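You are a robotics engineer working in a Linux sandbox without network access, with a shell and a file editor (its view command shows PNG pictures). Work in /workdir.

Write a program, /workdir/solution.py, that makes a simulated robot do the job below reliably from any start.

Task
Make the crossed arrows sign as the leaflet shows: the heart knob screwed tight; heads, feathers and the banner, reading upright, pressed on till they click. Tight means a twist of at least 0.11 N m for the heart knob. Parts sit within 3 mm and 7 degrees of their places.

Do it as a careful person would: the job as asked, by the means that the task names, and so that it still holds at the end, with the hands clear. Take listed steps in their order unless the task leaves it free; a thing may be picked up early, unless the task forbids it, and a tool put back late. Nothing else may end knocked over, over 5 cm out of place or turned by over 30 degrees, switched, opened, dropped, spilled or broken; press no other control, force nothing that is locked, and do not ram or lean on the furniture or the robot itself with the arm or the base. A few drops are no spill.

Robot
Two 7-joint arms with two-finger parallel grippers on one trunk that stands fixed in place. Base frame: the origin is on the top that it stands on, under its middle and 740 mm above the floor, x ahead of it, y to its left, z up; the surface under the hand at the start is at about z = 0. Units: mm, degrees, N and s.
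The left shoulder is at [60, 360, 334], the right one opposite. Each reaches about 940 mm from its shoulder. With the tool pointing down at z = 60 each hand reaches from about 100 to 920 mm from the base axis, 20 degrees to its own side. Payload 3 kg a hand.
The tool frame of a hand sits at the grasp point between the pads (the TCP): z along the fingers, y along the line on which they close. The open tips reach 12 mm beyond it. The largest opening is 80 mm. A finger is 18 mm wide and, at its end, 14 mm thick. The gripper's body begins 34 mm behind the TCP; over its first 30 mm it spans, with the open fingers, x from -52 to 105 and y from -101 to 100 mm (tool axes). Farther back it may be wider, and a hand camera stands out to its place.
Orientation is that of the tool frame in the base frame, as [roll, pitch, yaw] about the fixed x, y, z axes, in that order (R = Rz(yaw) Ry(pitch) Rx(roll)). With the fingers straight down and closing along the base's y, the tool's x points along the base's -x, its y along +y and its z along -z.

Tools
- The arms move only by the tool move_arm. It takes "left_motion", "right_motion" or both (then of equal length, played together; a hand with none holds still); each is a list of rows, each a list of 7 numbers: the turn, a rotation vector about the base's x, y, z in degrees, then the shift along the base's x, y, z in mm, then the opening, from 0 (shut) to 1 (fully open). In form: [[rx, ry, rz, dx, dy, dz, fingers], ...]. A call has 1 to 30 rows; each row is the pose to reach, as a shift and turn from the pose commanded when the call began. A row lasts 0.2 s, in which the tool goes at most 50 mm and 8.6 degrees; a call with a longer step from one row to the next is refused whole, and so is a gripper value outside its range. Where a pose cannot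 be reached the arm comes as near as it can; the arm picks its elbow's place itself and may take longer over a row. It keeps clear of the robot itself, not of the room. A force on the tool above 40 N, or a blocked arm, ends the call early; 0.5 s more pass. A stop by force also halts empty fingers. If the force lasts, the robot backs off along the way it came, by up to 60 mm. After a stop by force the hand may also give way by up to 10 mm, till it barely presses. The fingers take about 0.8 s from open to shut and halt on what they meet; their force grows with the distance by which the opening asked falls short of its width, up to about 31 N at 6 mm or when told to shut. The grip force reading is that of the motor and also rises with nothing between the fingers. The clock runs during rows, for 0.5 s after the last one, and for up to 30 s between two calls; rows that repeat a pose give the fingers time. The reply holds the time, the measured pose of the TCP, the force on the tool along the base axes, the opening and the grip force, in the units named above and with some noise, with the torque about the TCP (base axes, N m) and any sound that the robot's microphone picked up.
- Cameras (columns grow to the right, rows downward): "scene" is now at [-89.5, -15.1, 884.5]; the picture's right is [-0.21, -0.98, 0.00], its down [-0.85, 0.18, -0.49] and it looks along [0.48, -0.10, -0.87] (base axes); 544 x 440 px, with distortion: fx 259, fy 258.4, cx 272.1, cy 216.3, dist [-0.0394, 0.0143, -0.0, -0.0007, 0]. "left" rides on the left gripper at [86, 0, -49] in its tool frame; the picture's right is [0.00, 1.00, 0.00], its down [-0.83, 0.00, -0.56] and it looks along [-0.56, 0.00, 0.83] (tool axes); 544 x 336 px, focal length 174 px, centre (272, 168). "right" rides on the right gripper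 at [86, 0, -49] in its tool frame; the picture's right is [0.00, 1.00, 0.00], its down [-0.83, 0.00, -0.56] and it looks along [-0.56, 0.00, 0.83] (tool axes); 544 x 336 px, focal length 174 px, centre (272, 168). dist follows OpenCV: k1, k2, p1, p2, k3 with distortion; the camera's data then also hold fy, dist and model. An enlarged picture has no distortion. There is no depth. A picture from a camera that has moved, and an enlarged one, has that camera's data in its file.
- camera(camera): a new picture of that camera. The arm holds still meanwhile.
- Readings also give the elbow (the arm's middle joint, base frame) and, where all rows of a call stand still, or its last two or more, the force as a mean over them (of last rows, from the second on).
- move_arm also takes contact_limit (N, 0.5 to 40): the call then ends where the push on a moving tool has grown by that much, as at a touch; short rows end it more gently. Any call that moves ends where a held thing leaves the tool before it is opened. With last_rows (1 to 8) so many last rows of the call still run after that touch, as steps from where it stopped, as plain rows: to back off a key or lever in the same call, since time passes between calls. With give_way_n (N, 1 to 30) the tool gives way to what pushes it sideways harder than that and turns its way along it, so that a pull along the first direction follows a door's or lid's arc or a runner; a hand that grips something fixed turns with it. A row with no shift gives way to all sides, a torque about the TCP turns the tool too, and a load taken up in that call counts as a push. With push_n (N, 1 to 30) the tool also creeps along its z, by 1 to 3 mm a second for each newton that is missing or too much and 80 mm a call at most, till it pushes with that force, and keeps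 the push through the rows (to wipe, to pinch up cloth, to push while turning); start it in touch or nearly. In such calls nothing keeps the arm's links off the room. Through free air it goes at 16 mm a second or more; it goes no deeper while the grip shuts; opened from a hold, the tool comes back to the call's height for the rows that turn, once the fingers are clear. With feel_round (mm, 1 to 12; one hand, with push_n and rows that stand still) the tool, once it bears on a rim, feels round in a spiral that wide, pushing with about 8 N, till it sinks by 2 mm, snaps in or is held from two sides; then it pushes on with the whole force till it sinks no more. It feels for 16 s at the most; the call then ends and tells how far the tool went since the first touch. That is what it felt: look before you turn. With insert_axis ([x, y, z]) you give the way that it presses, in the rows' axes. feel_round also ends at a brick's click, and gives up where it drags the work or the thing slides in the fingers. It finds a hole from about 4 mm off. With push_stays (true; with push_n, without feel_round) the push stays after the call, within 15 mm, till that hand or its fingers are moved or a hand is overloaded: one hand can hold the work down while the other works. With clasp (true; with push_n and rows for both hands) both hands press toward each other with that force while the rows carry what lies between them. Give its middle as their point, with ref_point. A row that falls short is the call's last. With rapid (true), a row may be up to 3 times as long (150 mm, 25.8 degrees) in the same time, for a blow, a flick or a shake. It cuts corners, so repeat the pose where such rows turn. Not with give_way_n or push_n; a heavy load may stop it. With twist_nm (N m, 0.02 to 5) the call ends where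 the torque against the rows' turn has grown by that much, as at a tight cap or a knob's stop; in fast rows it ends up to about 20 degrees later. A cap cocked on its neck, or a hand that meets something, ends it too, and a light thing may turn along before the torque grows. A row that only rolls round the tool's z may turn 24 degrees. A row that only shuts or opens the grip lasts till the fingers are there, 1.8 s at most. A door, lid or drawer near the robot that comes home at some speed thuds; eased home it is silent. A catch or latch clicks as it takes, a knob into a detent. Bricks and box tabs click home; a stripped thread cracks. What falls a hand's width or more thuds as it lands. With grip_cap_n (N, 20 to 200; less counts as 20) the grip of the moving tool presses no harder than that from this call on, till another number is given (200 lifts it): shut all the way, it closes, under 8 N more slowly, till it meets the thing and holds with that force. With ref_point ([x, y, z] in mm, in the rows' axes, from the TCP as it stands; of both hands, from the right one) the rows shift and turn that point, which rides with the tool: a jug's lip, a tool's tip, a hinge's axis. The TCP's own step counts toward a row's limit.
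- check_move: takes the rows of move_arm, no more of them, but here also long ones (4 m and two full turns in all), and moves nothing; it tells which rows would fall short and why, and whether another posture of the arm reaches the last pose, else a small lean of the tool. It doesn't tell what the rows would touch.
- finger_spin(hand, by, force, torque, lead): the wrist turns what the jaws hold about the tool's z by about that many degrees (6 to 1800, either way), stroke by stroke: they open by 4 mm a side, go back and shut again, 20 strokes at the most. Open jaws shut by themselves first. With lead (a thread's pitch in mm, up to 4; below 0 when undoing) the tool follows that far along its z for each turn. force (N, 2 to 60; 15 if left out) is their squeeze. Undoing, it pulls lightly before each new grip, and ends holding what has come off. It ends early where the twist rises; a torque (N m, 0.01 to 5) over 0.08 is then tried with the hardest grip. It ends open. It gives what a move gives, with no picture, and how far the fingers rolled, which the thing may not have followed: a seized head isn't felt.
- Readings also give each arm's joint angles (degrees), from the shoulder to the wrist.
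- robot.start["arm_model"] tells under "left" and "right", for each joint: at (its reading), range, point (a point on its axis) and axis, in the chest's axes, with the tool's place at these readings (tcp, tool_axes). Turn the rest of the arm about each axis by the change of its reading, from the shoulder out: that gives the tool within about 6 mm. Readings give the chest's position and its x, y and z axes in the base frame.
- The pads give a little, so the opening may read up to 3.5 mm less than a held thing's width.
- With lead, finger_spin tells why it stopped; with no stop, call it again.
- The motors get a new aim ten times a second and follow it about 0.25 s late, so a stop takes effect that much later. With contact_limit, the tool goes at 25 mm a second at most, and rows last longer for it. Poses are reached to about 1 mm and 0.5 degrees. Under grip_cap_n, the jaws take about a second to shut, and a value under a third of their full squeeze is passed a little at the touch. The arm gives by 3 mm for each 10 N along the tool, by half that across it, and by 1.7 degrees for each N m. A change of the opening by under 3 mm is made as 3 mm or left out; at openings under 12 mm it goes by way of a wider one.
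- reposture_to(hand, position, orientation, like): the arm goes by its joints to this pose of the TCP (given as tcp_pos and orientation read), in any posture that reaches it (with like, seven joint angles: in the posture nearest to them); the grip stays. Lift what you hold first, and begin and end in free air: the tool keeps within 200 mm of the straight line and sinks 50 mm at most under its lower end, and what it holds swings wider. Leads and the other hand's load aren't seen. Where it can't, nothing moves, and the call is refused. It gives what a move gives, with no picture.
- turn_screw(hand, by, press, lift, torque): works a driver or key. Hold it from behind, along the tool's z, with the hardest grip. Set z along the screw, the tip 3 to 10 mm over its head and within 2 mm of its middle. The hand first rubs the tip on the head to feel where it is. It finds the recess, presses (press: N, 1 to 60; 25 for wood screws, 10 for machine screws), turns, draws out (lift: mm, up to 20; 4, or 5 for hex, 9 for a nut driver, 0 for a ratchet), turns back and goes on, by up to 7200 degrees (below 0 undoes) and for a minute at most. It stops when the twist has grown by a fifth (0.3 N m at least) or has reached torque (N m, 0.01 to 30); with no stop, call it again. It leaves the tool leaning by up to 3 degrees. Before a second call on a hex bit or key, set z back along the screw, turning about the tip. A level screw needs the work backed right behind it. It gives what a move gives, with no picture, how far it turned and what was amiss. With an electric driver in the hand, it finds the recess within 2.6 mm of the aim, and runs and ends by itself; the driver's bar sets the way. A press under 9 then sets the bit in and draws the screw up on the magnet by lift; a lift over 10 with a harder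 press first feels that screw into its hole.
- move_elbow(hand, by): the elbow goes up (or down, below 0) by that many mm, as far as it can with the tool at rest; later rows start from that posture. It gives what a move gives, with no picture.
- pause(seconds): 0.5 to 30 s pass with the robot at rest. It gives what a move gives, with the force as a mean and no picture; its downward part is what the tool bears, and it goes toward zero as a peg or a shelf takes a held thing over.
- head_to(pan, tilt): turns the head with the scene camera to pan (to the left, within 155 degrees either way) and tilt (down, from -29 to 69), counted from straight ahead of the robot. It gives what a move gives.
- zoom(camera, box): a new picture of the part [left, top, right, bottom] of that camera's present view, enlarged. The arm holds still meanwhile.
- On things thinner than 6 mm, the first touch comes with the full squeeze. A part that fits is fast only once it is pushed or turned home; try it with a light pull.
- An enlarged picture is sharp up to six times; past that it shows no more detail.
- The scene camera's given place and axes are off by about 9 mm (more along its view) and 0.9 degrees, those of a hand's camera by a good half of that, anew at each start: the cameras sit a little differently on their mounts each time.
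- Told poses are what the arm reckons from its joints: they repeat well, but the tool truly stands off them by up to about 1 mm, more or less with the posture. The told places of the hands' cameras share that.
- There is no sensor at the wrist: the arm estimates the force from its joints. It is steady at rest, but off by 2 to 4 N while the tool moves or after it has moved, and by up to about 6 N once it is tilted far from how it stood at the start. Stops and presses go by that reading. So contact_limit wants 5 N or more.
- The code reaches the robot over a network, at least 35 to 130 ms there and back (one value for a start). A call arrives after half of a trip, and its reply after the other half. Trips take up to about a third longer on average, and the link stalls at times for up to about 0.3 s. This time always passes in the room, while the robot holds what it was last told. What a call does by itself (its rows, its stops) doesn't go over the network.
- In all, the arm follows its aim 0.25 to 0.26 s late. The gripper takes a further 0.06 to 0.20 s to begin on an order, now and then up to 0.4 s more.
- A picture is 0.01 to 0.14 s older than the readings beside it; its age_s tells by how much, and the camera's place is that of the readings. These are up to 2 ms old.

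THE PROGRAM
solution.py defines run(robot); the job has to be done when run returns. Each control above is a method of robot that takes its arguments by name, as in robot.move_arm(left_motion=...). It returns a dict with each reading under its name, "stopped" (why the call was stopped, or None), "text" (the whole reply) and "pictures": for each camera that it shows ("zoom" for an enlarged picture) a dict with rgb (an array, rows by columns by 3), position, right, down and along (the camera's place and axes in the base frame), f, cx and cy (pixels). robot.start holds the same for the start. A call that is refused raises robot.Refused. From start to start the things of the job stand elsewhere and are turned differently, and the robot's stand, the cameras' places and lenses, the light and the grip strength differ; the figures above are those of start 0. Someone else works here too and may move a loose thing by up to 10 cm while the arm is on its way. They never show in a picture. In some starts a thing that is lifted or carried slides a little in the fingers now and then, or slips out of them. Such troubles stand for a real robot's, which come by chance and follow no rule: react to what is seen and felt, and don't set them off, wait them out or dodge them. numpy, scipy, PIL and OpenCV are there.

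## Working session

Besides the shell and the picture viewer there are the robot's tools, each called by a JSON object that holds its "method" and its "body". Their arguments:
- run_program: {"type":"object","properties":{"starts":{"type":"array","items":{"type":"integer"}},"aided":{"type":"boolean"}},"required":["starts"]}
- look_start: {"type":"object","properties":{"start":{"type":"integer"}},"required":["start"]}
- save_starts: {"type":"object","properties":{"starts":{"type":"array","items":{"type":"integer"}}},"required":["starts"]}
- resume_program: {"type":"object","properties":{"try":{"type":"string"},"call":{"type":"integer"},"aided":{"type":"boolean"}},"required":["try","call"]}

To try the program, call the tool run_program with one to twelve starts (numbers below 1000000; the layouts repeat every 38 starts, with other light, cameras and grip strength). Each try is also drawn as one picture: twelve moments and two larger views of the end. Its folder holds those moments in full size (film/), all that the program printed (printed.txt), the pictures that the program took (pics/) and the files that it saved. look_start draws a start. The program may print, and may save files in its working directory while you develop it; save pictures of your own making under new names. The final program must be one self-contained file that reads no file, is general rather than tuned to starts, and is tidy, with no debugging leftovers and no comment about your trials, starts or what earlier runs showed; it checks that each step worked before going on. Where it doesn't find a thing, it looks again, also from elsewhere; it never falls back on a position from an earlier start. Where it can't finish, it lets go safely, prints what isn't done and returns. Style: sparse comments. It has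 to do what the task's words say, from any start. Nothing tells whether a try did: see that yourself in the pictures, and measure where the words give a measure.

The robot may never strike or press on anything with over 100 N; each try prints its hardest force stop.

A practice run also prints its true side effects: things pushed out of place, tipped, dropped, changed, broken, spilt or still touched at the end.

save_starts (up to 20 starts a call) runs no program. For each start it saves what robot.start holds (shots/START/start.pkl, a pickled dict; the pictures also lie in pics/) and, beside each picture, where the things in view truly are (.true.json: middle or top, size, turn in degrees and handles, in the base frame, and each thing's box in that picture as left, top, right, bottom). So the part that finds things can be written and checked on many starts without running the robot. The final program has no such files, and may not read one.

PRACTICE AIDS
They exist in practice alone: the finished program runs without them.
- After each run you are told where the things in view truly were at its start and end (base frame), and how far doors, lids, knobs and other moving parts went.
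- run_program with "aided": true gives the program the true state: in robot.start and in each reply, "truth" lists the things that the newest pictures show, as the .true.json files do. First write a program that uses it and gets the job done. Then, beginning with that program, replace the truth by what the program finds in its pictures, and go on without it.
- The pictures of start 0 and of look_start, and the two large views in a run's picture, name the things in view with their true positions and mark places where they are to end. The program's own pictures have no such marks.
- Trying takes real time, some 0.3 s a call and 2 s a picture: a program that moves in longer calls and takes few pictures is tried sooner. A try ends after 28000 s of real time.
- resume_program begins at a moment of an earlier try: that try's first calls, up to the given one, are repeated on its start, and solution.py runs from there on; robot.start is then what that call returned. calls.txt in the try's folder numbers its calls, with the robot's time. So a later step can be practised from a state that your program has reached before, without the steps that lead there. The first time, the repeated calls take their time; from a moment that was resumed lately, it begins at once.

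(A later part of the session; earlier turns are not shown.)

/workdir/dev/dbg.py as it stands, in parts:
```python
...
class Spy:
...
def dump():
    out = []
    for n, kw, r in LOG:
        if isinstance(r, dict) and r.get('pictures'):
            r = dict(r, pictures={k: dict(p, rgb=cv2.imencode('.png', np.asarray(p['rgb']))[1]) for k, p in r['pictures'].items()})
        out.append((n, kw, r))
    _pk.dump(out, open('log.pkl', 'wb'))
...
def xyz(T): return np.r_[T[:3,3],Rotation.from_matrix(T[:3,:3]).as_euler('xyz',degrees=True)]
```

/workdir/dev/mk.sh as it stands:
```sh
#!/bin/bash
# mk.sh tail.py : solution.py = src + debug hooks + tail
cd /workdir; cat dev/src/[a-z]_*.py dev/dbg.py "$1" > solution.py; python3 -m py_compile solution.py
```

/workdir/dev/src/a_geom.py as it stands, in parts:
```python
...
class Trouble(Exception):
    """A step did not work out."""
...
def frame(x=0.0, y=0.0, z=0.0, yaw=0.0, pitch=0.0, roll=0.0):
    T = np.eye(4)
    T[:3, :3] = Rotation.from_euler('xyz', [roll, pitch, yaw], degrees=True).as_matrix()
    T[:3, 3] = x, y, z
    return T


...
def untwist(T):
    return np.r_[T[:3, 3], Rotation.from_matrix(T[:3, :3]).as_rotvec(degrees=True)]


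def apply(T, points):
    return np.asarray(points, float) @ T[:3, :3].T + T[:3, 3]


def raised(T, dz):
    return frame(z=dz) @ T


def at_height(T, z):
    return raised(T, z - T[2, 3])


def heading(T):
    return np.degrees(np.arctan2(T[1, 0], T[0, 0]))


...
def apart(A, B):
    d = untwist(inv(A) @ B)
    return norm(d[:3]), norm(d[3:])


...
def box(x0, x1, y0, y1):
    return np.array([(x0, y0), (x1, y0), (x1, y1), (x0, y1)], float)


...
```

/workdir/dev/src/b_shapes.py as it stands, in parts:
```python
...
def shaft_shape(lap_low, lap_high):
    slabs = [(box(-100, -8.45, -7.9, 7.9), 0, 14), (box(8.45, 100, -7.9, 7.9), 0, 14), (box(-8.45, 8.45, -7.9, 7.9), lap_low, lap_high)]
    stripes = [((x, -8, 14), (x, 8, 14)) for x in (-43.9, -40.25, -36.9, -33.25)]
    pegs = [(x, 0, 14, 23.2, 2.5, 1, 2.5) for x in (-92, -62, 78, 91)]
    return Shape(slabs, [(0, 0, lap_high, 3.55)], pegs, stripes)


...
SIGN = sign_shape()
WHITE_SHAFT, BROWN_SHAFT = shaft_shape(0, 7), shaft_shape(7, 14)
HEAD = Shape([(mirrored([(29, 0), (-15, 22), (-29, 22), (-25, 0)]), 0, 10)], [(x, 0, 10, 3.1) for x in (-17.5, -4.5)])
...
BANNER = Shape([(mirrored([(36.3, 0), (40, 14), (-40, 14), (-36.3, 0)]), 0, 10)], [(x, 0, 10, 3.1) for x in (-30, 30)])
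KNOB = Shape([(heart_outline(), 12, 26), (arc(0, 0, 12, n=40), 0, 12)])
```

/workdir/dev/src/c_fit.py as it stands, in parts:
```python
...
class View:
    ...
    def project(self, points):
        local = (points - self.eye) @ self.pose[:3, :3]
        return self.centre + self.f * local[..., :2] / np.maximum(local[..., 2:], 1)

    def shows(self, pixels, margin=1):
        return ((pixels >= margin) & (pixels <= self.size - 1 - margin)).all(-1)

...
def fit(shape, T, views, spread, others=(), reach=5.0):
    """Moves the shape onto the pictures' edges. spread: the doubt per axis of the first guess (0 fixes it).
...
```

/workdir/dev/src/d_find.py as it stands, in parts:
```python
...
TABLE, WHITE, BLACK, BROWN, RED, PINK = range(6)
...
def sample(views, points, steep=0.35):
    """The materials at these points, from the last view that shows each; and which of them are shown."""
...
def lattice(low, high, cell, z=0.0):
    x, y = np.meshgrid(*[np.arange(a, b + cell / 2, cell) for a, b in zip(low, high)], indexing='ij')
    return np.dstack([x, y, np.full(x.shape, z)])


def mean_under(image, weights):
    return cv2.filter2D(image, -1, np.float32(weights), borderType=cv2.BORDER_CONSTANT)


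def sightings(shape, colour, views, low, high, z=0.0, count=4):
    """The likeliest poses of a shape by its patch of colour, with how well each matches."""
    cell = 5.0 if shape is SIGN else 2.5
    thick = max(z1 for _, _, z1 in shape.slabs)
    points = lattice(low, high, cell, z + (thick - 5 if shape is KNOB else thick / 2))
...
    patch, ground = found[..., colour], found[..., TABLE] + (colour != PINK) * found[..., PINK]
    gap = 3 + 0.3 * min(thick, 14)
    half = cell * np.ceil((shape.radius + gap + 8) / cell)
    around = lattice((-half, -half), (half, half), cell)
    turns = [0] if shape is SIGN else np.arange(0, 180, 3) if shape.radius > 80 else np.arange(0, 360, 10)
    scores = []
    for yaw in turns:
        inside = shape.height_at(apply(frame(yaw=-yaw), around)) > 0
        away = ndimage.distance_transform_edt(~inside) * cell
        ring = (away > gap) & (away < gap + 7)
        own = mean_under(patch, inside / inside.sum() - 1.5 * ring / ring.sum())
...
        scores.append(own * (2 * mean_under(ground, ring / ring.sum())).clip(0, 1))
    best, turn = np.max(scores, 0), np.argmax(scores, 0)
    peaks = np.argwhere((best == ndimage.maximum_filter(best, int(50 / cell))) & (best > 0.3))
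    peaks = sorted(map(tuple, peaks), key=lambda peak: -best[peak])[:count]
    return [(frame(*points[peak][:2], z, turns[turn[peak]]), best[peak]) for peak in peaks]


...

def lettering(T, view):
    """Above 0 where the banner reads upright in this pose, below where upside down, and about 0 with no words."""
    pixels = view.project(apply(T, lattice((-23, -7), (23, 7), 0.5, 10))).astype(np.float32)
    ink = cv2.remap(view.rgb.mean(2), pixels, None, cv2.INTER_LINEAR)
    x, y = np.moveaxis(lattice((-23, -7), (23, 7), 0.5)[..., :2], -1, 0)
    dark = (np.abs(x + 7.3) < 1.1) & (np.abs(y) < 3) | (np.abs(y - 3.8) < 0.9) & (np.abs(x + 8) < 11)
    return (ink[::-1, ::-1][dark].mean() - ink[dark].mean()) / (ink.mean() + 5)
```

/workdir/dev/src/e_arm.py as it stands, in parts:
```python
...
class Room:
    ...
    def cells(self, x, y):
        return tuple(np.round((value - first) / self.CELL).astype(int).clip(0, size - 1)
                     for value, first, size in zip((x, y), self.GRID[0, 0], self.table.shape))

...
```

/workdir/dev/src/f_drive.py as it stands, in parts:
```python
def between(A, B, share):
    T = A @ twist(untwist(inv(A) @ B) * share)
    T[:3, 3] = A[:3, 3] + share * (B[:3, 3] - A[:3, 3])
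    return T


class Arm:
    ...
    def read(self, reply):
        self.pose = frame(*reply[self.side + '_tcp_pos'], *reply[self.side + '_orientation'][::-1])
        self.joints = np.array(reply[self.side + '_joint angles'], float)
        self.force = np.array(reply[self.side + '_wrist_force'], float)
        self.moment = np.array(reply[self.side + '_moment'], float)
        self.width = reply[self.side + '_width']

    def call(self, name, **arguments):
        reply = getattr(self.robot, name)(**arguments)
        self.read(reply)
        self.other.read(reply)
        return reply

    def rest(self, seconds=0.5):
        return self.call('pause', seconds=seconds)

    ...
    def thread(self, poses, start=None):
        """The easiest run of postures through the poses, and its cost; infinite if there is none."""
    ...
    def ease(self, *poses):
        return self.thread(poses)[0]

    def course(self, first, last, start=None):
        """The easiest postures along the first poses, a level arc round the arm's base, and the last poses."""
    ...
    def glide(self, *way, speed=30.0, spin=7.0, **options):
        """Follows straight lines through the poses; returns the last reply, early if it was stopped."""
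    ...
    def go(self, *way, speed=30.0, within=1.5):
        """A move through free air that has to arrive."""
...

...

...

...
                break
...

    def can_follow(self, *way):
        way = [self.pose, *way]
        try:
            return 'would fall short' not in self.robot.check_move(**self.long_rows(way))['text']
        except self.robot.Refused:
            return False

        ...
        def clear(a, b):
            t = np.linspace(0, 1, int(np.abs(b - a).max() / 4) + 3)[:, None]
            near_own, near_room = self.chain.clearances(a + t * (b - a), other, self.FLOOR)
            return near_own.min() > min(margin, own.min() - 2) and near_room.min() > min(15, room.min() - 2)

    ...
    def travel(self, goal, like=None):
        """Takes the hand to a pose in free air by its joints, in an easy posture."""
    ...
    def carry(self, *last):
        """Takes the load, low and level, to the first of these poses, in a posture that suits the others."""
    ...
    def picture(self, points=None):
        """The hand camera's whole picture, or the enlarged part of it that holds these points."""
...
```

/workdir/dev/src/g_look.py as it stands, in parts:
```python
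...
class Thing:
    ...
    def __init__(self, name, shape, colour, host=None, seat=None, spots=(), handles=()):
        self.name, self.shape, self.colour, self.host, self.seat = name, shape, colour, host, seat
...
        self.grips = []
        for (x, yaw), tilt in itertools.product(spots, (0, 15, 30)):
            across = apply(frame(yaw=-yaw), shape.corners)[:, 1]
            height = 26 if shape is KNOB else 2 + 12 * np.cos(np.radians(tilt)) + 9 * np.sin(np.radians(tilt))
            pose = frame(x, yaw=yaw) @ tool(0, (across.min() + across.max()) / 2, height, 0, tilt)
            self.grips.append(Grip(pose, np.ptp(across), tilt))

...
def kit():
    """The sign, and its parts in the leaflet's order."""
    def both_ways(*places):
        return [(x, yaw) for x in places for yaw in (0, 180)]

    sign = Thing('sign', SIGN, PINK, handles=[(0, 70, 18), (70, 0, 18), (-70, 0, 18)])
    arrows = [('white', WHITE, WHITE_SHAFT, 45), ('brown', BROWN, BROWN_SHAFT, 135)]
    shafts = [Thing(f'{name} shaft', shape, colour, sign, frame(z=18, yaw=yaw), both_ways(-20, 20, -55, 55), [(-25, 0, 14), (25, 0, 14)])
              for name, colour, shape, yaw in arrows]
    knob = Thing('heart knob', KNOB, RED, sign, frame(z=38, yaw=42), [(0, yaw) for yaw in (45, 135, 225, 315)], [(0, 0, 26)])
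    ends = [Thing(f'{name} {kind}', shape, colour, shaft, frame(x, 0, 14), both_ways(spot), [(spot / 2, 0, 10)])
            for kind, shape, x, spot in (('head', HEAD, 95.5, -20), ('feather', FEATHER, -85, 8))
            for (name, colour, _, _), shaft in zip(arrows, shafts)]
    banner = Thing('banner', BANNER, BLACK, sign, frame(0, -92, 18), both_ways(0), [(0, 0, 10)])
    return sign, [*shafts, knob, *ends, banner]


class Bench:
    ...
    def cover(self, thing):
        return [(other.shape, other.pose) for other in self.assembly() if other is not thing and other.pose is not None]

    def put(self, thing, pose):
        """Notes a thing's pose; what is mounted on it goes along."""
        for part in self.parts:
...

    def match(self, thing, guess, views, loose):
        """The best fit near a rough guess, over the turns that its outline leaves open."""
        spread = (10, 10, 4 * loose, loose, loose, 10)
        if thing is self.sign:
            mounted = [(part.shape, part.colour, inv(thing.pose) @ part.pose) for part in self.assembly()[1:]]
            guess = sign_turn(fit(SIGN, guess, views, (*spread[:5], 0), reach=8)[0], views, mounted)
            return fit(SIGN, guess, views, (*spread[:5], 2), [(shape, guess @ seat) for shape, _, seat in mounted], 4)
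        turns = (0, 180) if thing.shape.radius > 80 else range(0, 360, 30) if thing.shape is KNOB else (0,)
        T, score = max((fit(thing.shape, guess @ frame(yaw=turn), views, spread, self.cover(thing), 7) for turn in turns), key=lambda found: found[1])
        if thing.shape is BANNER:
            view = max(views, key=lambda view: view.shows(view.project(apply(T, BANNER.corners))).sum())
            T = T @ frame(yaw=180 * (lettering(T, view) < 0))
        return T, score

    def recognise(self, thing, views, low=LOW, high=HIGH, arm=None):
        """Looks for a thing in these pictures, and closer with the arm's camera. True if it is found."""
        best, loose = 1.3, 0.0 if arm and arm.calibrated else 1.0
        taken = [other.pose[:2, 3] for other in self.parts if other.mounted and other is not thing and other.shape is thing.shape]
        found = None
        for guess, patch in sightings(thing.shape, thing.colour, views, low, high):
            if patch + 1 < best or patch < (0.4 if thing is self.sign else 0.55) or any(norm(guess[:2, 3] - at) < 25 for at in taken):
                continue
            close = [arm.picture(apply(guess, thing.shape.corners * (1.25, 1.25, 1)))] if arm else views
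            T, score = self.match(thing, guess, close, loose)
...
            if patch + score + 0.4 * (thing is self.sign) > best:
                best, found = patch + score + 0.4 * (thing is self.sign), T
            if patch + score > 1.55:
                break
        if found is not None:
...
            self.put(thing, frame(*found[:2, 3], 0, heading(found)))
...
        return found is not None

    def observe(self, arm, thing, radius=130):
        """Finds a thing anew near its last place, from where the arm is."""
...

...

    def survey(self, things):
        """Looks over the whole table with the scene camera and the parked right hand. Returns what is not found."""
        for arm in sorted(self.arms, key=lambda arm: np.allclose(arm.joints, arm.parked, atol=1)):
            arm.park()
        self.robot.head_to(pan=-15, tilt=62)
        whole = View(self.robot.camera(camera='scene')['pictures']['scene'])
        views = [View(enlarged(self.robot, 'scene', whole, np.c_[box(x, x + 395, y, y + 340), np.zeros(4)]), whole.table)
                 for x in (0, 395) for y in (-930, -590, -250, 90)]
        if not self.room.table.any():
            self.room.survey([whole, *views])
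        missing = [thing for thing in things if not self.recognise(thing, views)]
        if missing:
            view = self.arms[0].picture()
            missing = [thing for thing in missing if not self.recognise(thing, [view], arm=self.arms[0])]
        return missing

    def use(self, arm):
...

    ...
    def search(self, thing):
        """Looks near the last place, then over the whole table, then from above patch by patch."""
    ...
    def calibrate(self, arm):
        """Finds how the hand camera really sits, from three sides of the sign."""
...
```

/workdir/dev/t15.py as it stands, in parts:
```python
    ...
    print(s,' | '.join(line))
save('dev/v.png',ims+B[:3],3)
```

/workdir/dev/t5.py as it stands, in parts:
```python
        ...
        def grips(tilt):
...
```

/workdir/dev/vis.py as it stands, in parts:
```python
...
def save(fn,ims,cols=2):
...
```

```bash
cd /workdir; python3 - <<'E'
p='/workdir/dev/src/g_look.py'; s=open(p).read()
s=s.replace("(0, -15, 15) if thing.shape is KNOB","range(0, 360, 30) if thing.shape is KNOB")
s=s.replace("self.pose, self.mounted, self.doubts, self.handles = None, False, {}, handles","self.pose, self.mounted, self.handles = None, False, handles\n        self.doubts, self.seen_closely = {}, False")
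s=s.replace("""            self.put(thing, frame(*found[:2, 3], 0, heading(found)))
""","""            if thing.pose is None or apart(thing.pose, found)[0] > 35:
                thing.doubts = {}
            self.put(thing, frame(*found[:2, 3], 0, heading(found)))
            thing.seen_closely = not loose
""")
s=s.replace('''    def survey(self, things):''','''    def refine(self, thing, views, spread=(3, 3, 0.3, 0.1, 0.1, 2), reach=4.0, load=()):
        """Fits a thing where it is thought to be. True if it is there."""
        T, score = fit(thing.shape, thing.pose, views, spread, [*self.cover(thing), *load], reach)
        print('      fit', thing.name, xyz(inv(thing.pose) @ T), round(score, 2))  # DEBUG
        if score > 0.45:
            self.put(thing, T if thing.mounted else frame(*T[:2, 3], thing.pose[2, 3], heading(T)))
        return score > 0.45

    def survey(self, things):''')
s=s.replace("            print('   saw', thing.name, xyz(T), round(patch, 2), round(score, 2))  # DEBUG","            if arm: print('   saw', thing.name, xyz(T), round(patch, 2), round(score, 2))  # DEBUG")
open(p,'w').write(s)
p='/workdir/dev/src/d_find.py'; s=open(p).read()
s=s.replace("    found = sample(views, points)[0]\n","    found, seen = sample(views, points)\n")
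s=s.replace("        scores.append(own * (2","        own /= mean_under(np.float32(seen), inside / inside.sum()).clip(0.5 if shape is SIGN else 0.75)\n        scores.append(own * (2")
open(p,'w').write(s)
p='/workdir/dev/src/f_drive.py'; s=open(p).read()
s=s.replace('''    def can_follow(''','''    def lower(self, goal, speed=1.0):
        """Creeps to the pose; returns how far above it the hand met something."""
        self.glide(goal, speed=speed, contact_limit=8)
        return self.pose[2, 3] - goal[2, 3]

    def push(self, force, seconds=2.0):
        return self.call('move_arm', **self.rows(self.pose, [self.pose] * int(5 * seconds)), push_n=force)

    def unload(self):
        """Eases off a push, so that the hand stays where it is when it lets go."""
        for _ in range(3):
            if self.force[2] < 4:
                break
            self.glide(raised(self.pose, 0.3 * self.force[2]), speed=2)

    def can_follow(''')
open(p,'w').write(s)
E
cat > dev/src/h_job.py <<'E'


# ---------------------------------------------------------------- the job

CARRY, HOVER, LOOK = 66.0, 47.0, 90.0


def about(T, axis, angle):
    return frame(*axis[:2], yaw=angle) @ frame(*-axis[:2]) @ T


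def fingertips(grip, clearance=5.0):
    """Points on the table under the opened fingers, in the part's frame."""
    level = frame(*grip.pose[:2, 3], 0, heading(grip.pose))
    return apply(level, [(x, side * (grip.width / 2 + clearance + y), 0) for x in (-8, 0, 8) for y in (3, 9, 15) for side in (1, -1)])


def footprint(shape, margin):
    points = lattice(shape.low - margin, shape.high + margin, 8).reshape(-1, 3)
    return points[norm(points, axis=1) < shape.radius + margin]


class Job(Bench):
    def __init__(self, robot):
        super().__init__(robot)
        self.held = None

    # Planning.

    def seating(self, part, grip_pose, goal):
        """The hand's poses from above a part's seat down to it; for the knob, on into its first quarter turn."""
        T = goal @ grip_pose
        turns = (-30, -60, -90) if part.shape is KNOB else ()
        return [raised(T, CARRY - goal[2, 3]), T, *[about(T, goal[:3, 3], angle) for angle in turns]]

    def seat_costs(self, part, goal):
        return {(arm, i): arm.ease(*self.seating(part, grip.pose, goal)) + part.doubts.get((arm, i, 'seat'), 0)
                for arm in self.arms for i, grip in enumerate(part.grips) if not grip.tilt}

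    def grasps(self, part, pose, extra):
        """The ways to take a part from this pose, the easiest first; extra gives what each costs afterwards."""
        options = []
        for (arm, i), cost in extra.items():
            grip = part.grips[i]
            T = pose @ grip.pose
            if pose is part.pose:
                cost += part.doubts.get((arm, i), 0) + 6 * (1 - self.room.bare(apply(pose, fingertips(grip))).mean())
                cost += min(1.0, max(apart(arm.pose, raised(T, LOOK))) / 100)
            if cost < np.inf:
                cost += arm.ease(raised(T, LOOK), raised(T, 40), T) + 2 * (not arm.calibrated) + grip.tilt / 15 + abs(grip.pose[0, 3]) / 50
            options.append((cost, arm, i))
        return sorted((option for option in options if option[0] < np.inf), key=lambda option: option[0])

    def any_grasps(self, part, pose):
        return self.grasps(part, pose, {(arm, i): 0.0 for arm in self.arms for i in range(len(part.grips))})

    def spots(self, part, arm, grip, start, seats=None):
        """Bare places near start to lay a part down; with seats, only those from which it can be mounted with ease."""
        points = np.vstack([footprint(part.shape, 22), fingertips(grip, 12)])
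        places = lattice((120, -760), (480, 340), 40).reshape(-1, 3)
        poses = [(norm(place[:2] - start[:2, 3]) + abs(turn), frame(*place, heading(start) + turn))
                 for place in places if self.room.bare(place) for turn in (0, 45, -45, 90, -90)]
        for _, pose in sorted(poses, key=lambda option: option[0]):
            T = pose @ grip.pose
            if self.room.bare(apply(pose, points)).all() and arm.ease(raised(T, CARRY), T) < 4:
                if seats is None or any(cost - seats[other, i] < 5 for cost, other, i in self.grasps(part, pose, seats)):
                    yield pose

    def plan(self, part, seats):
        """Which arm and grip take the part, in which posture, and where it is laid down first if it can't go straight on."""
        def posture(arm, grip, last):
            T = part.pose @ grip.pose
            arm.chain.load(part.shape, inv(grip.pose))
            run = arm.course([T, raised(T, CARRY)], last)[1]
            arm.chain.load()
            return None if run is None else run[1]

        for _, arm, i in self.grasps(part, part.pose, seats)[:6]:
            like = posture(arm, part.grips[i], self.seating(part, part.grips[i].pose, part.goal()))
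            if like is not None:
                return arm, i, like, None
        for _, arm, i in self.any_grasps(part, part.pose)[:3]:
            grip = part.grips[i]
            for spot in itertools.islice(self.spots(part, arm, grip, part.pose, seats), 4):
                like = posture(arm, grip, [raised(spot @ grip.pose, CARRY), spot @ grip.pose])
                if like is not None:
                    return arm, i, like, spot
        return None

    # Handling.

    def take(self, arm, part, i):
        grip = part.grips[i]
        arm.opening = grip.width + 10
        T = part.pose @ grip.pose
        if not arm.can_follow(raised(T, 30), T):
            part.doubts[arm, i] = np.inf
            raise Trouble(f'the {part.name} is out of reach this way')
        arm.go(raised(T, 30))
        if not self.refine(part, [arm.picture(apply(part.pose, part.shape.corners * 1.2))]):
            part.seen_closely = False
            raise Trouble(f'the {part.name} is no longer there')
        T = part.pose @ grip.pose
        arm.go(raised(T, 24), within=0.6)
        if arm.lower(T, 1.5) > 2:
            part.doubts[arm, i] = 5 * part.doubts.get((arm, i), 0.6)
            raise Trouble(f'something is in the way beside the {part.name}')
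        arm.grip(0)
        print('   grip', part.name, arm.side, i, arm.width, xyz(inv(T) @ arm.pose), arm.force)  # DEBUG
        self.held = arm, part, grip
        self.in_hand = inv(grip.pose)
        self.check_grip()
        self.room.table[self.room.cells(*apply(part.pose, lattice(part.shape.low, part.shape.high, 2)).T[:2])] = True
        arm.chain.load(part.shape, self.in_hand)
        arm.go(raised(T, CARRY - part.pose[2, 3]), speed=12)

    def check_grip(self):
        arm, part, grip = self.held
        if abs(arm.width + 1 - grip.width) > 3.5:
            raise Trouble(f'the {part.name} is not held as it should be')

    def weigh_up(self, views):
        """Measures how the held part lies in the hand."""
        arm, part, grip = self.held
        self.check_grip()
        for spread, reach in (((2, 1, 1, 0.7, 2, 1), 3.0), ((8, 2, 4, 3, 10, 3), 8.0)):
            T, score = fit(part.shape, arm.pose @ self.in_hand, views, spread, self.cover(part), reach)
            print('      held', xyz(grip.pose @ inv(arm.pose) @ T), round(score, 2))  # DEBUG
            mm, degrees = apart(T @ grip.pose, arm.pose)
            if score > 0.5 and mm < 12 and degrees < 12:
                self.in_hand = inv(arm.pose) @ T
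                return
        raise Trouble(f'the {part.name} has slid too far in the fingers')

    def let_go(self, clearance=10):
        """Opens the hand where it is and lifts it clear."""
        arm, part, grip = self.held
        part.pose, part.seen_closely, self.held = arm.pose @ self.in_hand, False, None
        arm.chain.load()
        arm.unload()
        arm.grip(max(arm.width, grip.width) + clearance)
        arm.glide(raised(arm.pose, 25), speed=6)
        arm.glide(raised(arm.pose, LOOK - 25))

    def lay(self, spots):
        """Lays the held part on the first of these spots that is still bare."""
        arm, part, grip = self.held
        for spot in spots:
            T = spot @ grip.pose
            arm.carry(raised(T, CARRY), T)
            before = self.room.table.copy()
            view = arm.picture()
            points = apply(spot, footprint(part.shape, 5))
            hidden = view.hidden(points, [(part.shape, raised(arm.pose @ self.in_hand, dz)) for dz in (-4, 0, 4)])
            bare = self.room.bare(points[~hidden])
            self.room.table |= before
            if (~bare).sum() > 0.15 * len(points):
                self.room.table[self.room.cells(*points[~hidden][~bare].T[:2])] = False
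                continue
            arm.go(raised(T, 40))
            arm.lower(raised(T, -0.3), 1.3)
            self.let_go()
            part.pose, part.doubts = frame(*part.pose[:2, 3], 0, heading(part.pose)), {}
            return
        raise Trouble(f'there is no room to lay down the {part.name}')

    # Mounting.

    def line_up(self):
        """Brings the held part exactly over its seat, going by pictures that show both."""
        arm, part, _ = self.held
        for _ in range(4):
            arm.carry(*self.seating(part, inv(self.in_hand), part.goal()))
            self.check_grip()
            if self.refine(self.sign, [arm.picture()], reach=6.0, load=[(part.shape, arm.pose @ self.in_hand)]):
                break
            arm.go(at_height(arm.pose, 210))
            if not self.observe(arm, self.sign):
                self.sign.seen_closely = False
                raise Trouble('the sign is no longer there')
        views = [arm.lens]
        for attempt in range(5):
            near = part.shape.corners[np.abs(part.shape.corners[:, 0]) < 50]
            wanted = np.vstack([apply(part.goal(), np.c_[box(-50, 50, -25, 25), np.zeros(4)]), apply(arm.pose @ self.in_hand, near)])
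            views = [arm.picture()] * bool(attempt) + views[:not attempt]
            views.append(arm.picture(wanted))
            self.weigh_up(views)
            load = [(part.shape, arm.pose @ self.in_hand)]
            there = self.refine(self.sign, views, (2, 2, 0.5, 0.1, 0.1, 1), 3.0, load)
            if not there or part.host.mounted and not self.refine(part.host, views, (0.7, 0.7, 0.3, 0.1, 0.1, 0.7), 1.5, load):
                raise Trouble(f'the seat of the {part.name} is not to be seen')
            goal = frame(*part.goal()[:2, 3], HOVER, heading(part.goal()))
            T = goal @ inv(self.in_hand)
            mm, degrees = apart(arm.pose, T)
            print('    off', xyz(inv(goal) @ arm.pose @ self.in_hand))  # DEBUG
            if mm > 0.3 or degrees > 0.4:
                arm.go(T, speed=8, within=0.3)
            if mm < 1.2 and degrees < 1.2:
                return at_height(goal, self.height(part)) @ inv(self.in_hand)
        raise Trouble(f'the {part.name} could not be lined up')

    def height(self, part):
        return part.seat[2, 3] + (self.height(part.host) if part.host.host else 0)

    def attach(self):
        arm, part, _ = self.held
        for _ in range(3):
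            T = self.line_up()
            short = arm.lower(raised(T, -0.5))
            print('    short', round(short, 2), arm.force, xyz(inv(T) @ arm.pose))  # DEBUG
            if short < (2.2 if part.shape is KNOB else 6.5):
                break
            arm.go(raised(T, CARRY - self.height(part)), speed=8)
        else:
            raise Trouble(f'the {part.name} does not go on')
        if part.shape is KNOB:
            return self.screw(part)
        reply = arm.push(8 if part.shape.radius > 80 else 30)
        print('    push', arm.force, xyz(inv(T) @ arm.pose), {k: v for k, v in reply.items() if 'sound' in k}, reply['text'].split('head pan')[-1][:300])  # DEBUG
        self.let_go()
        self.confirm(arm, part)

    def confirm(self, arm, part):
        """Checks by eye that the part sits in its place."""
        views = [arm.picture(), arm.picture(apply(part.goal(), part.shape.corners * 1.3))]
        part.mounted, part.pose = True, part.goal()
        self.refine(self.sign, views)
        part.pose = part.goal()
        there = self.refine(part, views, (1.5, 1.5, 2, 1.5, 1.5, 2))
        mm, degrees = apart(part.pose, part.goal())
        if not there or mm > 2.5 or degrees > 4:
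            part.mounted = False
            raise Trouble(f'the {part.name} does not sit right')

    def screw(self, knob):
        """Turns the held knob home, stroke by stroke, pushing so that the sign stays put."""
        arm = self.held[0]
        axis = (arm.pose @ self.in_hand)[:3, 3]
        for stroke in range(40):
            sweep = self.sweep(arm, arm.pose, axis)
            reply = self.turn(arm, axis, sweep, 10, twist_nm=0.35)
            knob.pose = arm.pose @ self.in_hand
            print('    turn', sweep, xyz(inv(self.sign.pose) @ knob.pose), arm.moment, (reply['stopped'] or '')[:40])  # DEBUG
            self.check_grip()
            if reply['stopped']:
                upright = np.clip(heading(inv(self.sign.pose) @ knob.pose), 4, 12)
                self.turn(arm, axis, upright, 18)
                twists = [arm.moment[2]] + [arm.rest() and arm.moment[2] for _ in range(3)]
                print('    twist', np.round(twists, 2), xyz(inv(self.sign.pose) @ arm.pose @ self.in_hand))  # DEBUG
                if np.mean(twists) > 0.2:
                    self.let_go(20)
                    knob.mounted = True
                    self.refine(knob, [arm.picture(), arm.picture(apply(knob.pose, KNOB.corners * 1.3))], (2, 2, 2, 0.3, 0.3, 4))
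                    print('    knob', xyz(inv(self.sign.pose) @ knob.pose))  # DEBUG
                    return
            axis = self.regrip(arm, knob, axis)
        raise Trouble('the knob does not get tight')

    def sweep(self, arm, T, axis):
        return next((angle for angle in (180, 90) if arm.ease(*[about(T, axis, -a) for a in range(0, angle + 1, 30)]) < np.inf), 0)

    def turn(self, arm, axis, angle, force, **options):
        turns = np.linspace(0, -angle, max(6, int(angle / 6)) + 1)[1:]
        level = untwist(frame(yaw=heading(arm.pose)) @ np.diag([1, -1, -1, 1]) @ inv(arm.pose))[3:]
        rows = [[*(Rotation.from_euler('z', a, degrees=True) * Rotation.from_rotvec(level * min(1, -a / 30), degrees=True)).as_rotvec(degrees=True), 0, 0, 0, 0]
                for a in turns * 0.9995]
        return arm.call('move_arm', **{arm.side + '_motion': rows}, push_n=force, ref_point=[*(axis - arm.pose[:3, 3])[:2], 0.0], **options)

    def regrip(self, arm, knob, axis):
        arm.unload()
        knob.pose = frame(*axis[:2], (arm.pose @ self.in_hand)[2, 3], heading(knob.pose))
        self.held, now = None, heading(arm.pose)
        arm.grip(78)
        options = []
        for grip in knob.grips[::3]:
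            T = knob.pose @ grip.pose
            back = (heading(T) - now + 45) % 360 - 45
            way = [between(arm.pose, about(T, T[:3, 3], -back), t) for t in np.linspace(0, 1, int(abs(back) / 30) + 2)]
            way = [about(W, W[:3, 3], back * t) for W, t in zip(way, np.linspace(0, 1, len(way)))]
            cost = arm.thread(way + [about(T, axis, -a) for a in (30, 60, 90)], arm.joints)[0]
            options.append((cost - self.sweep(arm, T, axis) / 45 + abs(back - 180) / 200, grip, way))
        cost, grip, way = min(options, key=lambda option: option[0])
        if cost == np.inf:
            raise Trouble('the knob cannot be turned from here')
        arm.go(*way[1:])
        if not self.refine(knob, [arm.picture(apply(knob.pose, KNOB.corners * 1.4))], (2, 2, 0.5, 0.1, 0.1, 5)):
            raise Trouble('the knob is no longer there')
        if max(apart(arm.pose, knob.pose @ grip.pose)) > 1:
            arm.go(knob.pose @ grip.pose, speed=8)
        arm.grip(0)
        self.held, self.in_hand = (arm, knob, grip), inv(grip.pose)
        self.check_grip()
        return (arm.pose @ self.in_hand)[:3, 3]

    # The whole.

    def advance(self, part):
        """Does the next thing that the part needs."""
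        if not self.sign.seen_closely:
            return self.search(self.sign)
        if part.pose is None:
            return self.search(part)
        seats = self.seat_costs(part, part.goal())
        if min(seats.values()) == np.inf:
            raise Trouble('shift needed')
        way = self.plan(part, seats)
        if way is None:
            if not part.seen_closely:
                return self.search(part)
            raise Trouble('drag needed')
        arm, i, like, spot = way
        if not arm.calibrated:
            return self.calibrate(arm)
        T = raised(part.pose @ part.grips[i].pose, LOOK)
        if not part.seen_closely or max(apart(arm.pose, T)) > 30 or np.abs(arm.joints - like).max() > 70:
            self.use(arm).travel(T, like)
            if not self.observe(arm, part):
                self.search(part)
            return
        self.take(arm, part, i)
        if spot is None:
            self.attach()
        else:
            self.lay(itertools.chain([spot], itertools.islice(self.spots(part, arm, part.grips[i], spot, seats), 3)))
E
cat > dev/x8.py <<'E'
def run(robot):
    robot=Spy(robot); b=Job(robot)
    try:
        b.survey([b.sign,*b.parts]); b.calibrate(b.arms[0]); b.sign.seen_closely=True
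        for p in b.parts:
            print(p.name,'call',robot.n)
            for k in range(8):
                if not p.mounted: b.advance(p)
    except Exception: _tb.print_exc(limit=-3)
    dump()
E
dev/mk.sh dev/x8.py
```

```text
(no output)
```

{"method": "run_program", "body": {"starts": [0]}}

```text
start 0: the program ran to its end; ended at 147 s after 108 calls; force stops 0; side effects: none; picture: runs/022_start0/film.png
truly, at the start (base frame, mm): round sign middle [332.0, -38.0, 21.0], turned -87.0 degrees; white arrow shaft middle [290.0, 140.0, 12.0], turned -166.0 degrees; brown arrow shaft middle [332.0, -218.0, 12.0], turned 2.0 degrees; white arrow head middle [196.0, -312.0, 5.0], turned -54.0 degrees; white arrow feather middle [543.0, 300.0, 5.0], turned -99.0 degrees; brown arrow head middle [256.0, 288.0, 5.0], turned 144.0 degrees; brown arrow feather middle [325.0, -429.0, 5.0], turned 17.0 degrees; heart knob middle [628.0, -403.0, 13.0], turned -134.0 degrees; word banner middle [343.0, -339.0, 5.0], turned 26.0 degrees; leaflet middle [628.0, -63.0, 133.0], turned -90.0 degrees; light switch rocker middle [734.0, -500.0, 453.0], turned to 7.0 degrees (shut -7.0, open 7.0)
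truly, at the end (base frame, mm): round sign middle [332.0, -38.0, 21.0], turned -87.0 degrees; white arrow shaft middle [331.0, -38.0, 30.0], turned -43.0 degrees; brown arrow shaft middle [331.0, -37.0, 30.0], turned -133.0 degrees; white arrow head middle [196.0, -312.0, 5.0], turned -54.0 degrees; white arrow feather middle [543.0, 300.0, 5.0], turned -99.0 degrees; brown arrow head middle [256.0, 288.0, 5.0], turned 144.0 degrees; brown arrow feather middle [325.0, -429.0, 5.0], turned 17.0 degrees; heart knob middle [628.0, -403.0, 13.0], turned -134.0 degrees; word banner middle [343.0, -339.0, 5.0], turned 26.0 degrees; leaflet middle [628.0, -63.0, 133.0], turned -90.0 degrees; pink long wedge block middle [428.0, 456.0, 9.0], turned 4.0 degrees; red short wedge block middle [421.0, 383.0, 9.0], turned -3.0 degrees; white square block middle [428.0, 527.0, 9.0], turned -176.0 degrees; red square block middle [283.0, 454.0, 9.0], turned -178.0 degrees; pink slim slant block middle [283.0, 381.0, 9.0], turned 4.0 degrees; teal wide slant block middle [283.0, 527.0, 9.0], turned -176.0 degrees
truly, parts that move: light switch rocker turns from -7 (shut) to 7 (open) degrees: 7 at the start, 7 to 7 on the way, 7 at the end
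   saw brown feather [ 332.9 -420.4    1.     0.4   -0.9 -159.8] 0.67 0.29
   saw sign [324.7 -39.2  -2.4  -0.3   0.2 -87.8] 1.0 0.57
   saw sign [338.9 -37.2  -2.9   0.1  -0.3 -87.8] 0.98 0.66
   saw sign [330.9 -30.3  -2.7   0.2   0.2 -87.8] 0.99 0.56
   mount right [-2.6 -3.6 -6.3  0.2  0.4 -0.2] 0.49
white shaft call 28
   saw white shaft [ 290.6  140.     0.     0.     0.  -165.6] 0.75 0.9
      fit white shaft [ 0.   0.3  0.1 -0.  -0.   0. ] 0.87
   grip white shaft right 0 15.2 [-0.6 -0.3 -0.1  0.1  0.1 -0. ] [ 0.  -0.2  1.7]
      fit sign [-0.  -0.2 -0.2 -0.1 -0.1 -0. ] 0.65
      held [-0.5  0.  -0.6 -0.1 -0.3 -0. ] 0.78
      fit sign [ 0.  -0.  -0.2 -0.1 -0.1 -0. ] 0.7
    off [-0.5  0.4 18.4 -0.1 -0.5  0.3]
      held [-0.5  0.2 -0.3 -0.  -0.3 -0. ] 0.82
      fit sign [-0.2 -0.  -0.1 -0.1 -0.   0.1] 0.71
    off [ 0.2  0.2  0.2 -0.1 -0.1  0.1]
    short 0.41 [ 0.7 -0.8  5. ] [ 0.1 -0.2  0.1  0.1 -0.1  0.2]
    push [-1.8 -3.6 11.7] [ 0.1  0.   0.2  0.1 -0.2  0.2] {} , tilt: [-15.1, 62.1]
      fit sign [ 0.1 -0.3 -0.  -0.1 -0.1 -0.1] 0.56
      fit white shaft [-0.3 -0.6  0.5 -2.5  0.  -0.2] 0.88
brown shaft call 69
   saw brown shaft [ 330.8 -218.1    0.     0.     0.  -178.3] 0.76 0.77
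      fit brown shaft [-0.6  0.1 -0.2 -0.  -0.1  0. ] 0.7
   grip brown shaft right 15 15.5 [ 0.5  0.1  0.3 -0.1  0.1  0.4] [-0.8  0.5  0.7]
      fit sign [-0.2  0.8 -0.6 -0.1  0.1  0.1] 0.66
      held [-0.2  0.1 -0.   0.1 -0.1  0.2] 0.78
      fit sign [-0.   0.  -0.3 -0.2  0.1 -0.1] 0.72
    off [-0.7  0.4 18.5  0.1  0.1 -0. ]
      held [ 0.1  0.1 -0.1  0.1  0.   0.2] 0.78
      fit sign [-0.1  0.1 -0.2 -0.2  0.2 -0. ] 0.7
    off [ 0.7  0.   0.  -0.2  0.1 -0. ]
    short 0.49 [-1.2  0.7 -0.5] [ 0.5 -0.6  0.   0.   0.2  0. ]
    push [-1.9 -1.2  7.6] [ 0.9 -0.6  0.4  0.   0.3  0. ] {} , tilt: [-15.1, 62.1]
      fit sign [ 0.1 -0.3 -0.4 -0.2  0.1  0.1] 0.65
      fit brown shaft [ 1.5 -0.1  2.2 -1.8 -1.  -0.2] 0.67
Traceback (most recent call last):
  File "solution.py", line 1392, in advance
    self.attach()
    ~~~~~~~~~~~^^
  File "solution.py", line 1291, in attach
    self.confirm(arm, part)
    ~~~~~~~~~~~~^^^^^^^^^^^
  File "solution.py", line 1303, in confirm
    raise Trouble(f'the {part.name} does not sit right')
<run_path>.Trouble: the brown shaft does not sit right
```

```bash
cd /workdir; cat > dev/pk.py <<'E'
# pk.py run cols scale call...  : montage of the pictures of these calls (negative: from the end)
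from vis import *
L=load(sys.argv[1]); P=[(i,next(iter(r['pictures'].values()))['rgb']) for i,(n,kw,r) in enumerate(L) if n in('camera','zoom') and isinstance(r,dict)]
if len(sys.argv)<3: print([i for i,_ in P]); sys.exit()
ims=[]
for c in map(int,sys.argv[4:]):
    i,im=P[c] if c<0 else min(P,key=lambda p:abs(p[0]-c)); im=(255*(im/255.)**.75).astype(np.uint8); s=float(sys.argv[3]); im=cv2.resize(im,None,fx=s,fy=s,interpolation=cv2.INTER_CUBIC if s>1 else cv2.INTER_AREA); cv2.putText(im,str(i),(3,14),0,.5,(255,255,0),1); ims.append(im)
save('dev/v.png',ims,int(sys.argv[2]))
E
python3 dev/pk.py 022_start0; python3 dev/pk.py 022_start0 3 0.9 72 -5 -3 -1 -4 -2
```

```text
[4, 5, 6, 7, 8, 9, 10, 11, 12, 13, 14, 17, 18, 19, 21, 22, 23, 25, 26, 27, 28, 30, 31, 34, 46, 47, 48, 54, 55, 68, 69, 71, 72, 75, 85, 86, 87, 93, 94, 107, 108]
```

View /workdir/dev/v.png

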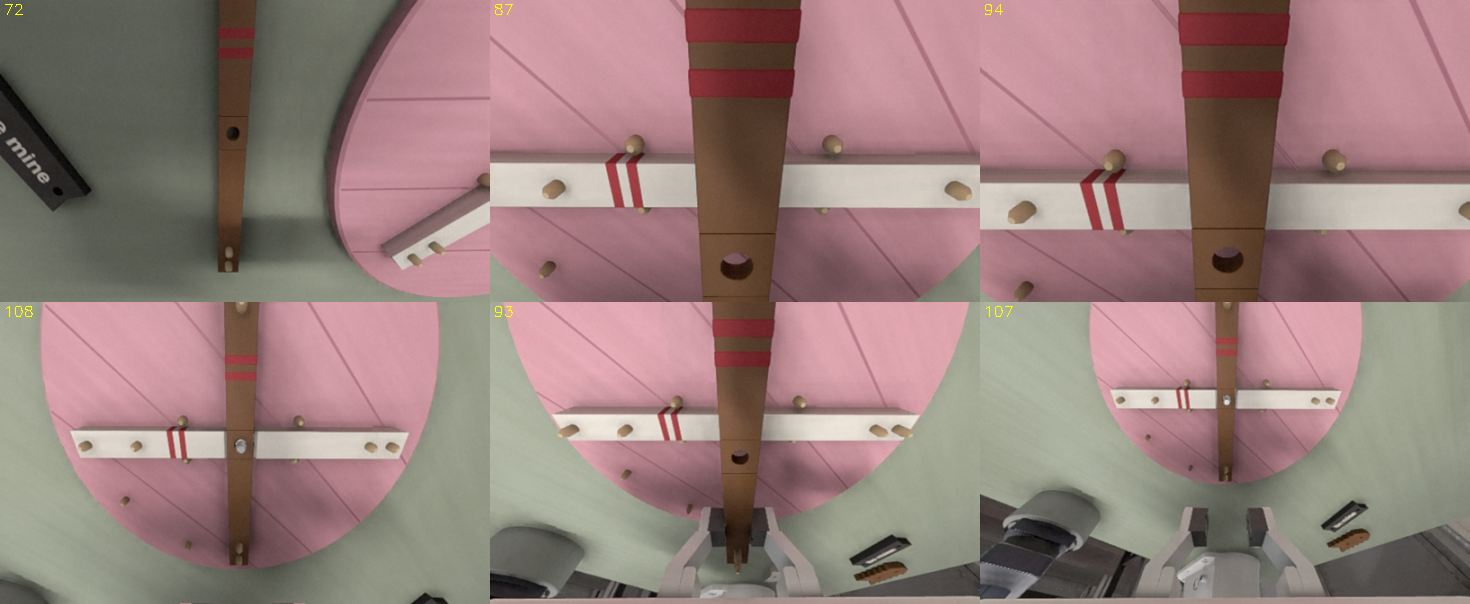

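```bash
cd /workdir; python3 - <<'E'
p='/workdir/dev/src/g_look.py'; s=open(p).read()
a=s.index("        turns = (0, 180) if"); b=s.index("    def recognise(")
s=s[:a]+'''        turns = range(0, 360, 30) if thing.shape is KNOB else (0,)
        T, score = max((fit(thing.shape, guess @ frame(yaw=turn), views, spread, self.cover(thing), 7) for turn in turns), key=lambda found: found[1])
        if thing.shape is BANNER:
            view = max(views, key=lambda view: view.shows(view.project(apply(T, BANNER.corners))).sum())
            T = T @ frame(yaw=180 * (lettering(T, view) < 0))
        if thing.shape in SHAFTS:
            T = max((T, T @ frame(yaw=180)), key=lambda T: striped(T, views))
            T, score = fit(thing.shape, T, views, spread, self.cover(thing), 4)
        return T, score

'''+s[b:]
s=s.replace("arrows = [('white', WHITE, WHITE_SHAFT, 45), ('brown', BROWN, BROWN_SHAFT, 135)]","arrows = [('white', WHITE, SHAFTS[0], 45), ('brown', BROWN, SHAFTS[1], 135)]")
open(p,'w').write(s)
p='/workdir/dev/src/b_shapes.py'; s=open(p).read()
s=s.replace("WHITE_SHAFT, BROWN_SHAFT = shaft_shape(0, 7), shaft_shape(7, 14)","SHAFTS = shaft_shape(0, 7), shaft_shape(7, 14)")
open(p,'w').write(s)
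p='/workdir/dev/src/d_find.py'; s=open(p).read()
s=s.replace("if shape.radius > 80 else","if shape in SHAFTS else")
s=s.replace('''def lettering(''','''def striped(T, views):
    """How far the red stripes of a shaft's tail are seen where this pose has them."""
    found, seen = sample(views, apply(T, lattice((-46, -4), (-31, 4), 1, 14)))
    return np.where(seen, found[..., RED] + found[..., PINK], 0.15).mean()


def lettering(''')
open(p,'w').write(s)
p='/workdir/dev/src/h_job.py'; s=open(p).read()
s=s.replace("8 if part.shape.radius > 80 else 30","8 if part.shape in SHAFTS else 30").replace("(1.5, 1.5, 2, 1.5, 1.5, 2)","(1.5, 1.5, 2, 0.3, 1.5, 2)")
open(p,'w').write(s)
p='/workdir/dev/vis.py'; s=open(p).read()
s=s.replace("SH={","WHITE_SHAFT,BROWN_SHAFT=SHAFTS\nSH={",1)
open(p,'w').write(s)
E
cat > dev/x8.py <<'E'
import sys as _sys, io as _io
def run(robot):
    robot=Spy(robot); b=Job(robot); out=_sys.stdout; buf=_io.StringIO(); _sys.stdout=buf
    try:
        b.survey([b.sign,*b.parts]); b.calibrate(b.arms[0]); b.sign.seen_closely=True
        for p in b.parts:
            print(p.name,'call',robot.n)
            for k in range(8):
                if not p.mounted: b.advance(p)
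    except Exception: _tb.print_exc(limit=-3,file=buf)
    _sys.stdout=out; open('trace.txt','w').write(buf.getvalue()); print([p.name for p in b.parts if not p.mounted])
    dump()
E
dev/mk.sh dev/x8.py
```

```text
(no output)
```

{"method": "run_program", "body": {"starts": [0]}}

```text
start 0: the program ran to its end; ended at 192 s after 178 calls; force stops 0; side effects: ca brown is still touched; picture: runs/023_start0/film.png
truly, at the start (base frame, mm): round sign middle [332.0, -38.0, 21.0], turned -87.0 degrees; white arrow shaft middle [290.0, 140.0, 12.0], turned -166.0 degrees; brown arrow shaft middle [332.0, -218.0, 12.0], turned 2.0 degrees; white arrow head middle [196.0, -312.0, 5.0], turned -54.0 degrees; white arrow feather middle [543.0, 300.0, 5.0], turned -99.0 degrees; brown arrow head middle [256.0, 288.0, 5.0], turned 144.0 degrees; brown arrow feather middle [325.0, -429.0, 5.0], turned 17.0 degrees; heart knob middle [628.0, -403.0, 13.0], turned -134.0 degrees; word banner middle [343.0, -339.0, 5.0], turned 26.0 degrees; leaflet middle [628.0, -63.0, 133.0], turned -90.0 degrees; light switch rocker middle [734.0, -500.0, 453.0], turned to 7.0 degrees (shut -7.0, open 7.0)
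truly, at the end (base frame, mm): round sign middle [332.0, -38.0, 21.0], turned -87.0 degrees; white arrow shaft middle [332.0, -37.0, 30.0], turned -42.0 degrees; brown arrow shaft middle [348.0, -19.0, 77.0], turned 48.0 degrees; white arrow head middle [196.0, -312.0, 5.0], turned -54.0 degrees; white arrow feather middle [543.0, 300.0, 5.0], turned -99.0 degrees; brown arrow head middle [256.0, 288.0, 5.0], turned 144.0 degrees; brown arrow feather middle [325.0, -429.0, 5.0], turned 17.0 degrees; heart knob middle [628.0, -403.0, 13.0], turned -134.0 degrees; word banner middle [343.0, -339.0, 5.0], turned 26.0 degrees; leaflet middle [628.0, -63.0, 133.0], turned -90.0 degrees; red short wedge block middle [421.0, 383.0, 9.0], turned -3.0 degrees; pink long wedge block middle [428.0, 456.0, 9.0], turned 4.0 degrees; pink slim slant block middle [283.0, 381.0, 9.0], turned 4.0 degrees; white square block middle [428.0, 527.0, 9.0], turned -176.0 degrees; red square block middle [283.0, 454.0, 9.0], turned -178.0 degrees; teal wide slant block middle [283.0, 527.0, 9.0], turned -176.0 degrees
truly, parts that move: light switch rocker turns from -7 (shut) to 7 (open) degrees: 7 at the start, 7 to 7 on the way, 7 at the end
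['brown shaft', 'heart knob', 'white head', 'brown head', 'white feather', 'brown feather', 'banner']
```

```bash
cd /workdir; sed -n '/^heart/,$p' runs/023_start0/trace.txt | cut -c1-200 | head -130
```

```text
(no output)
```

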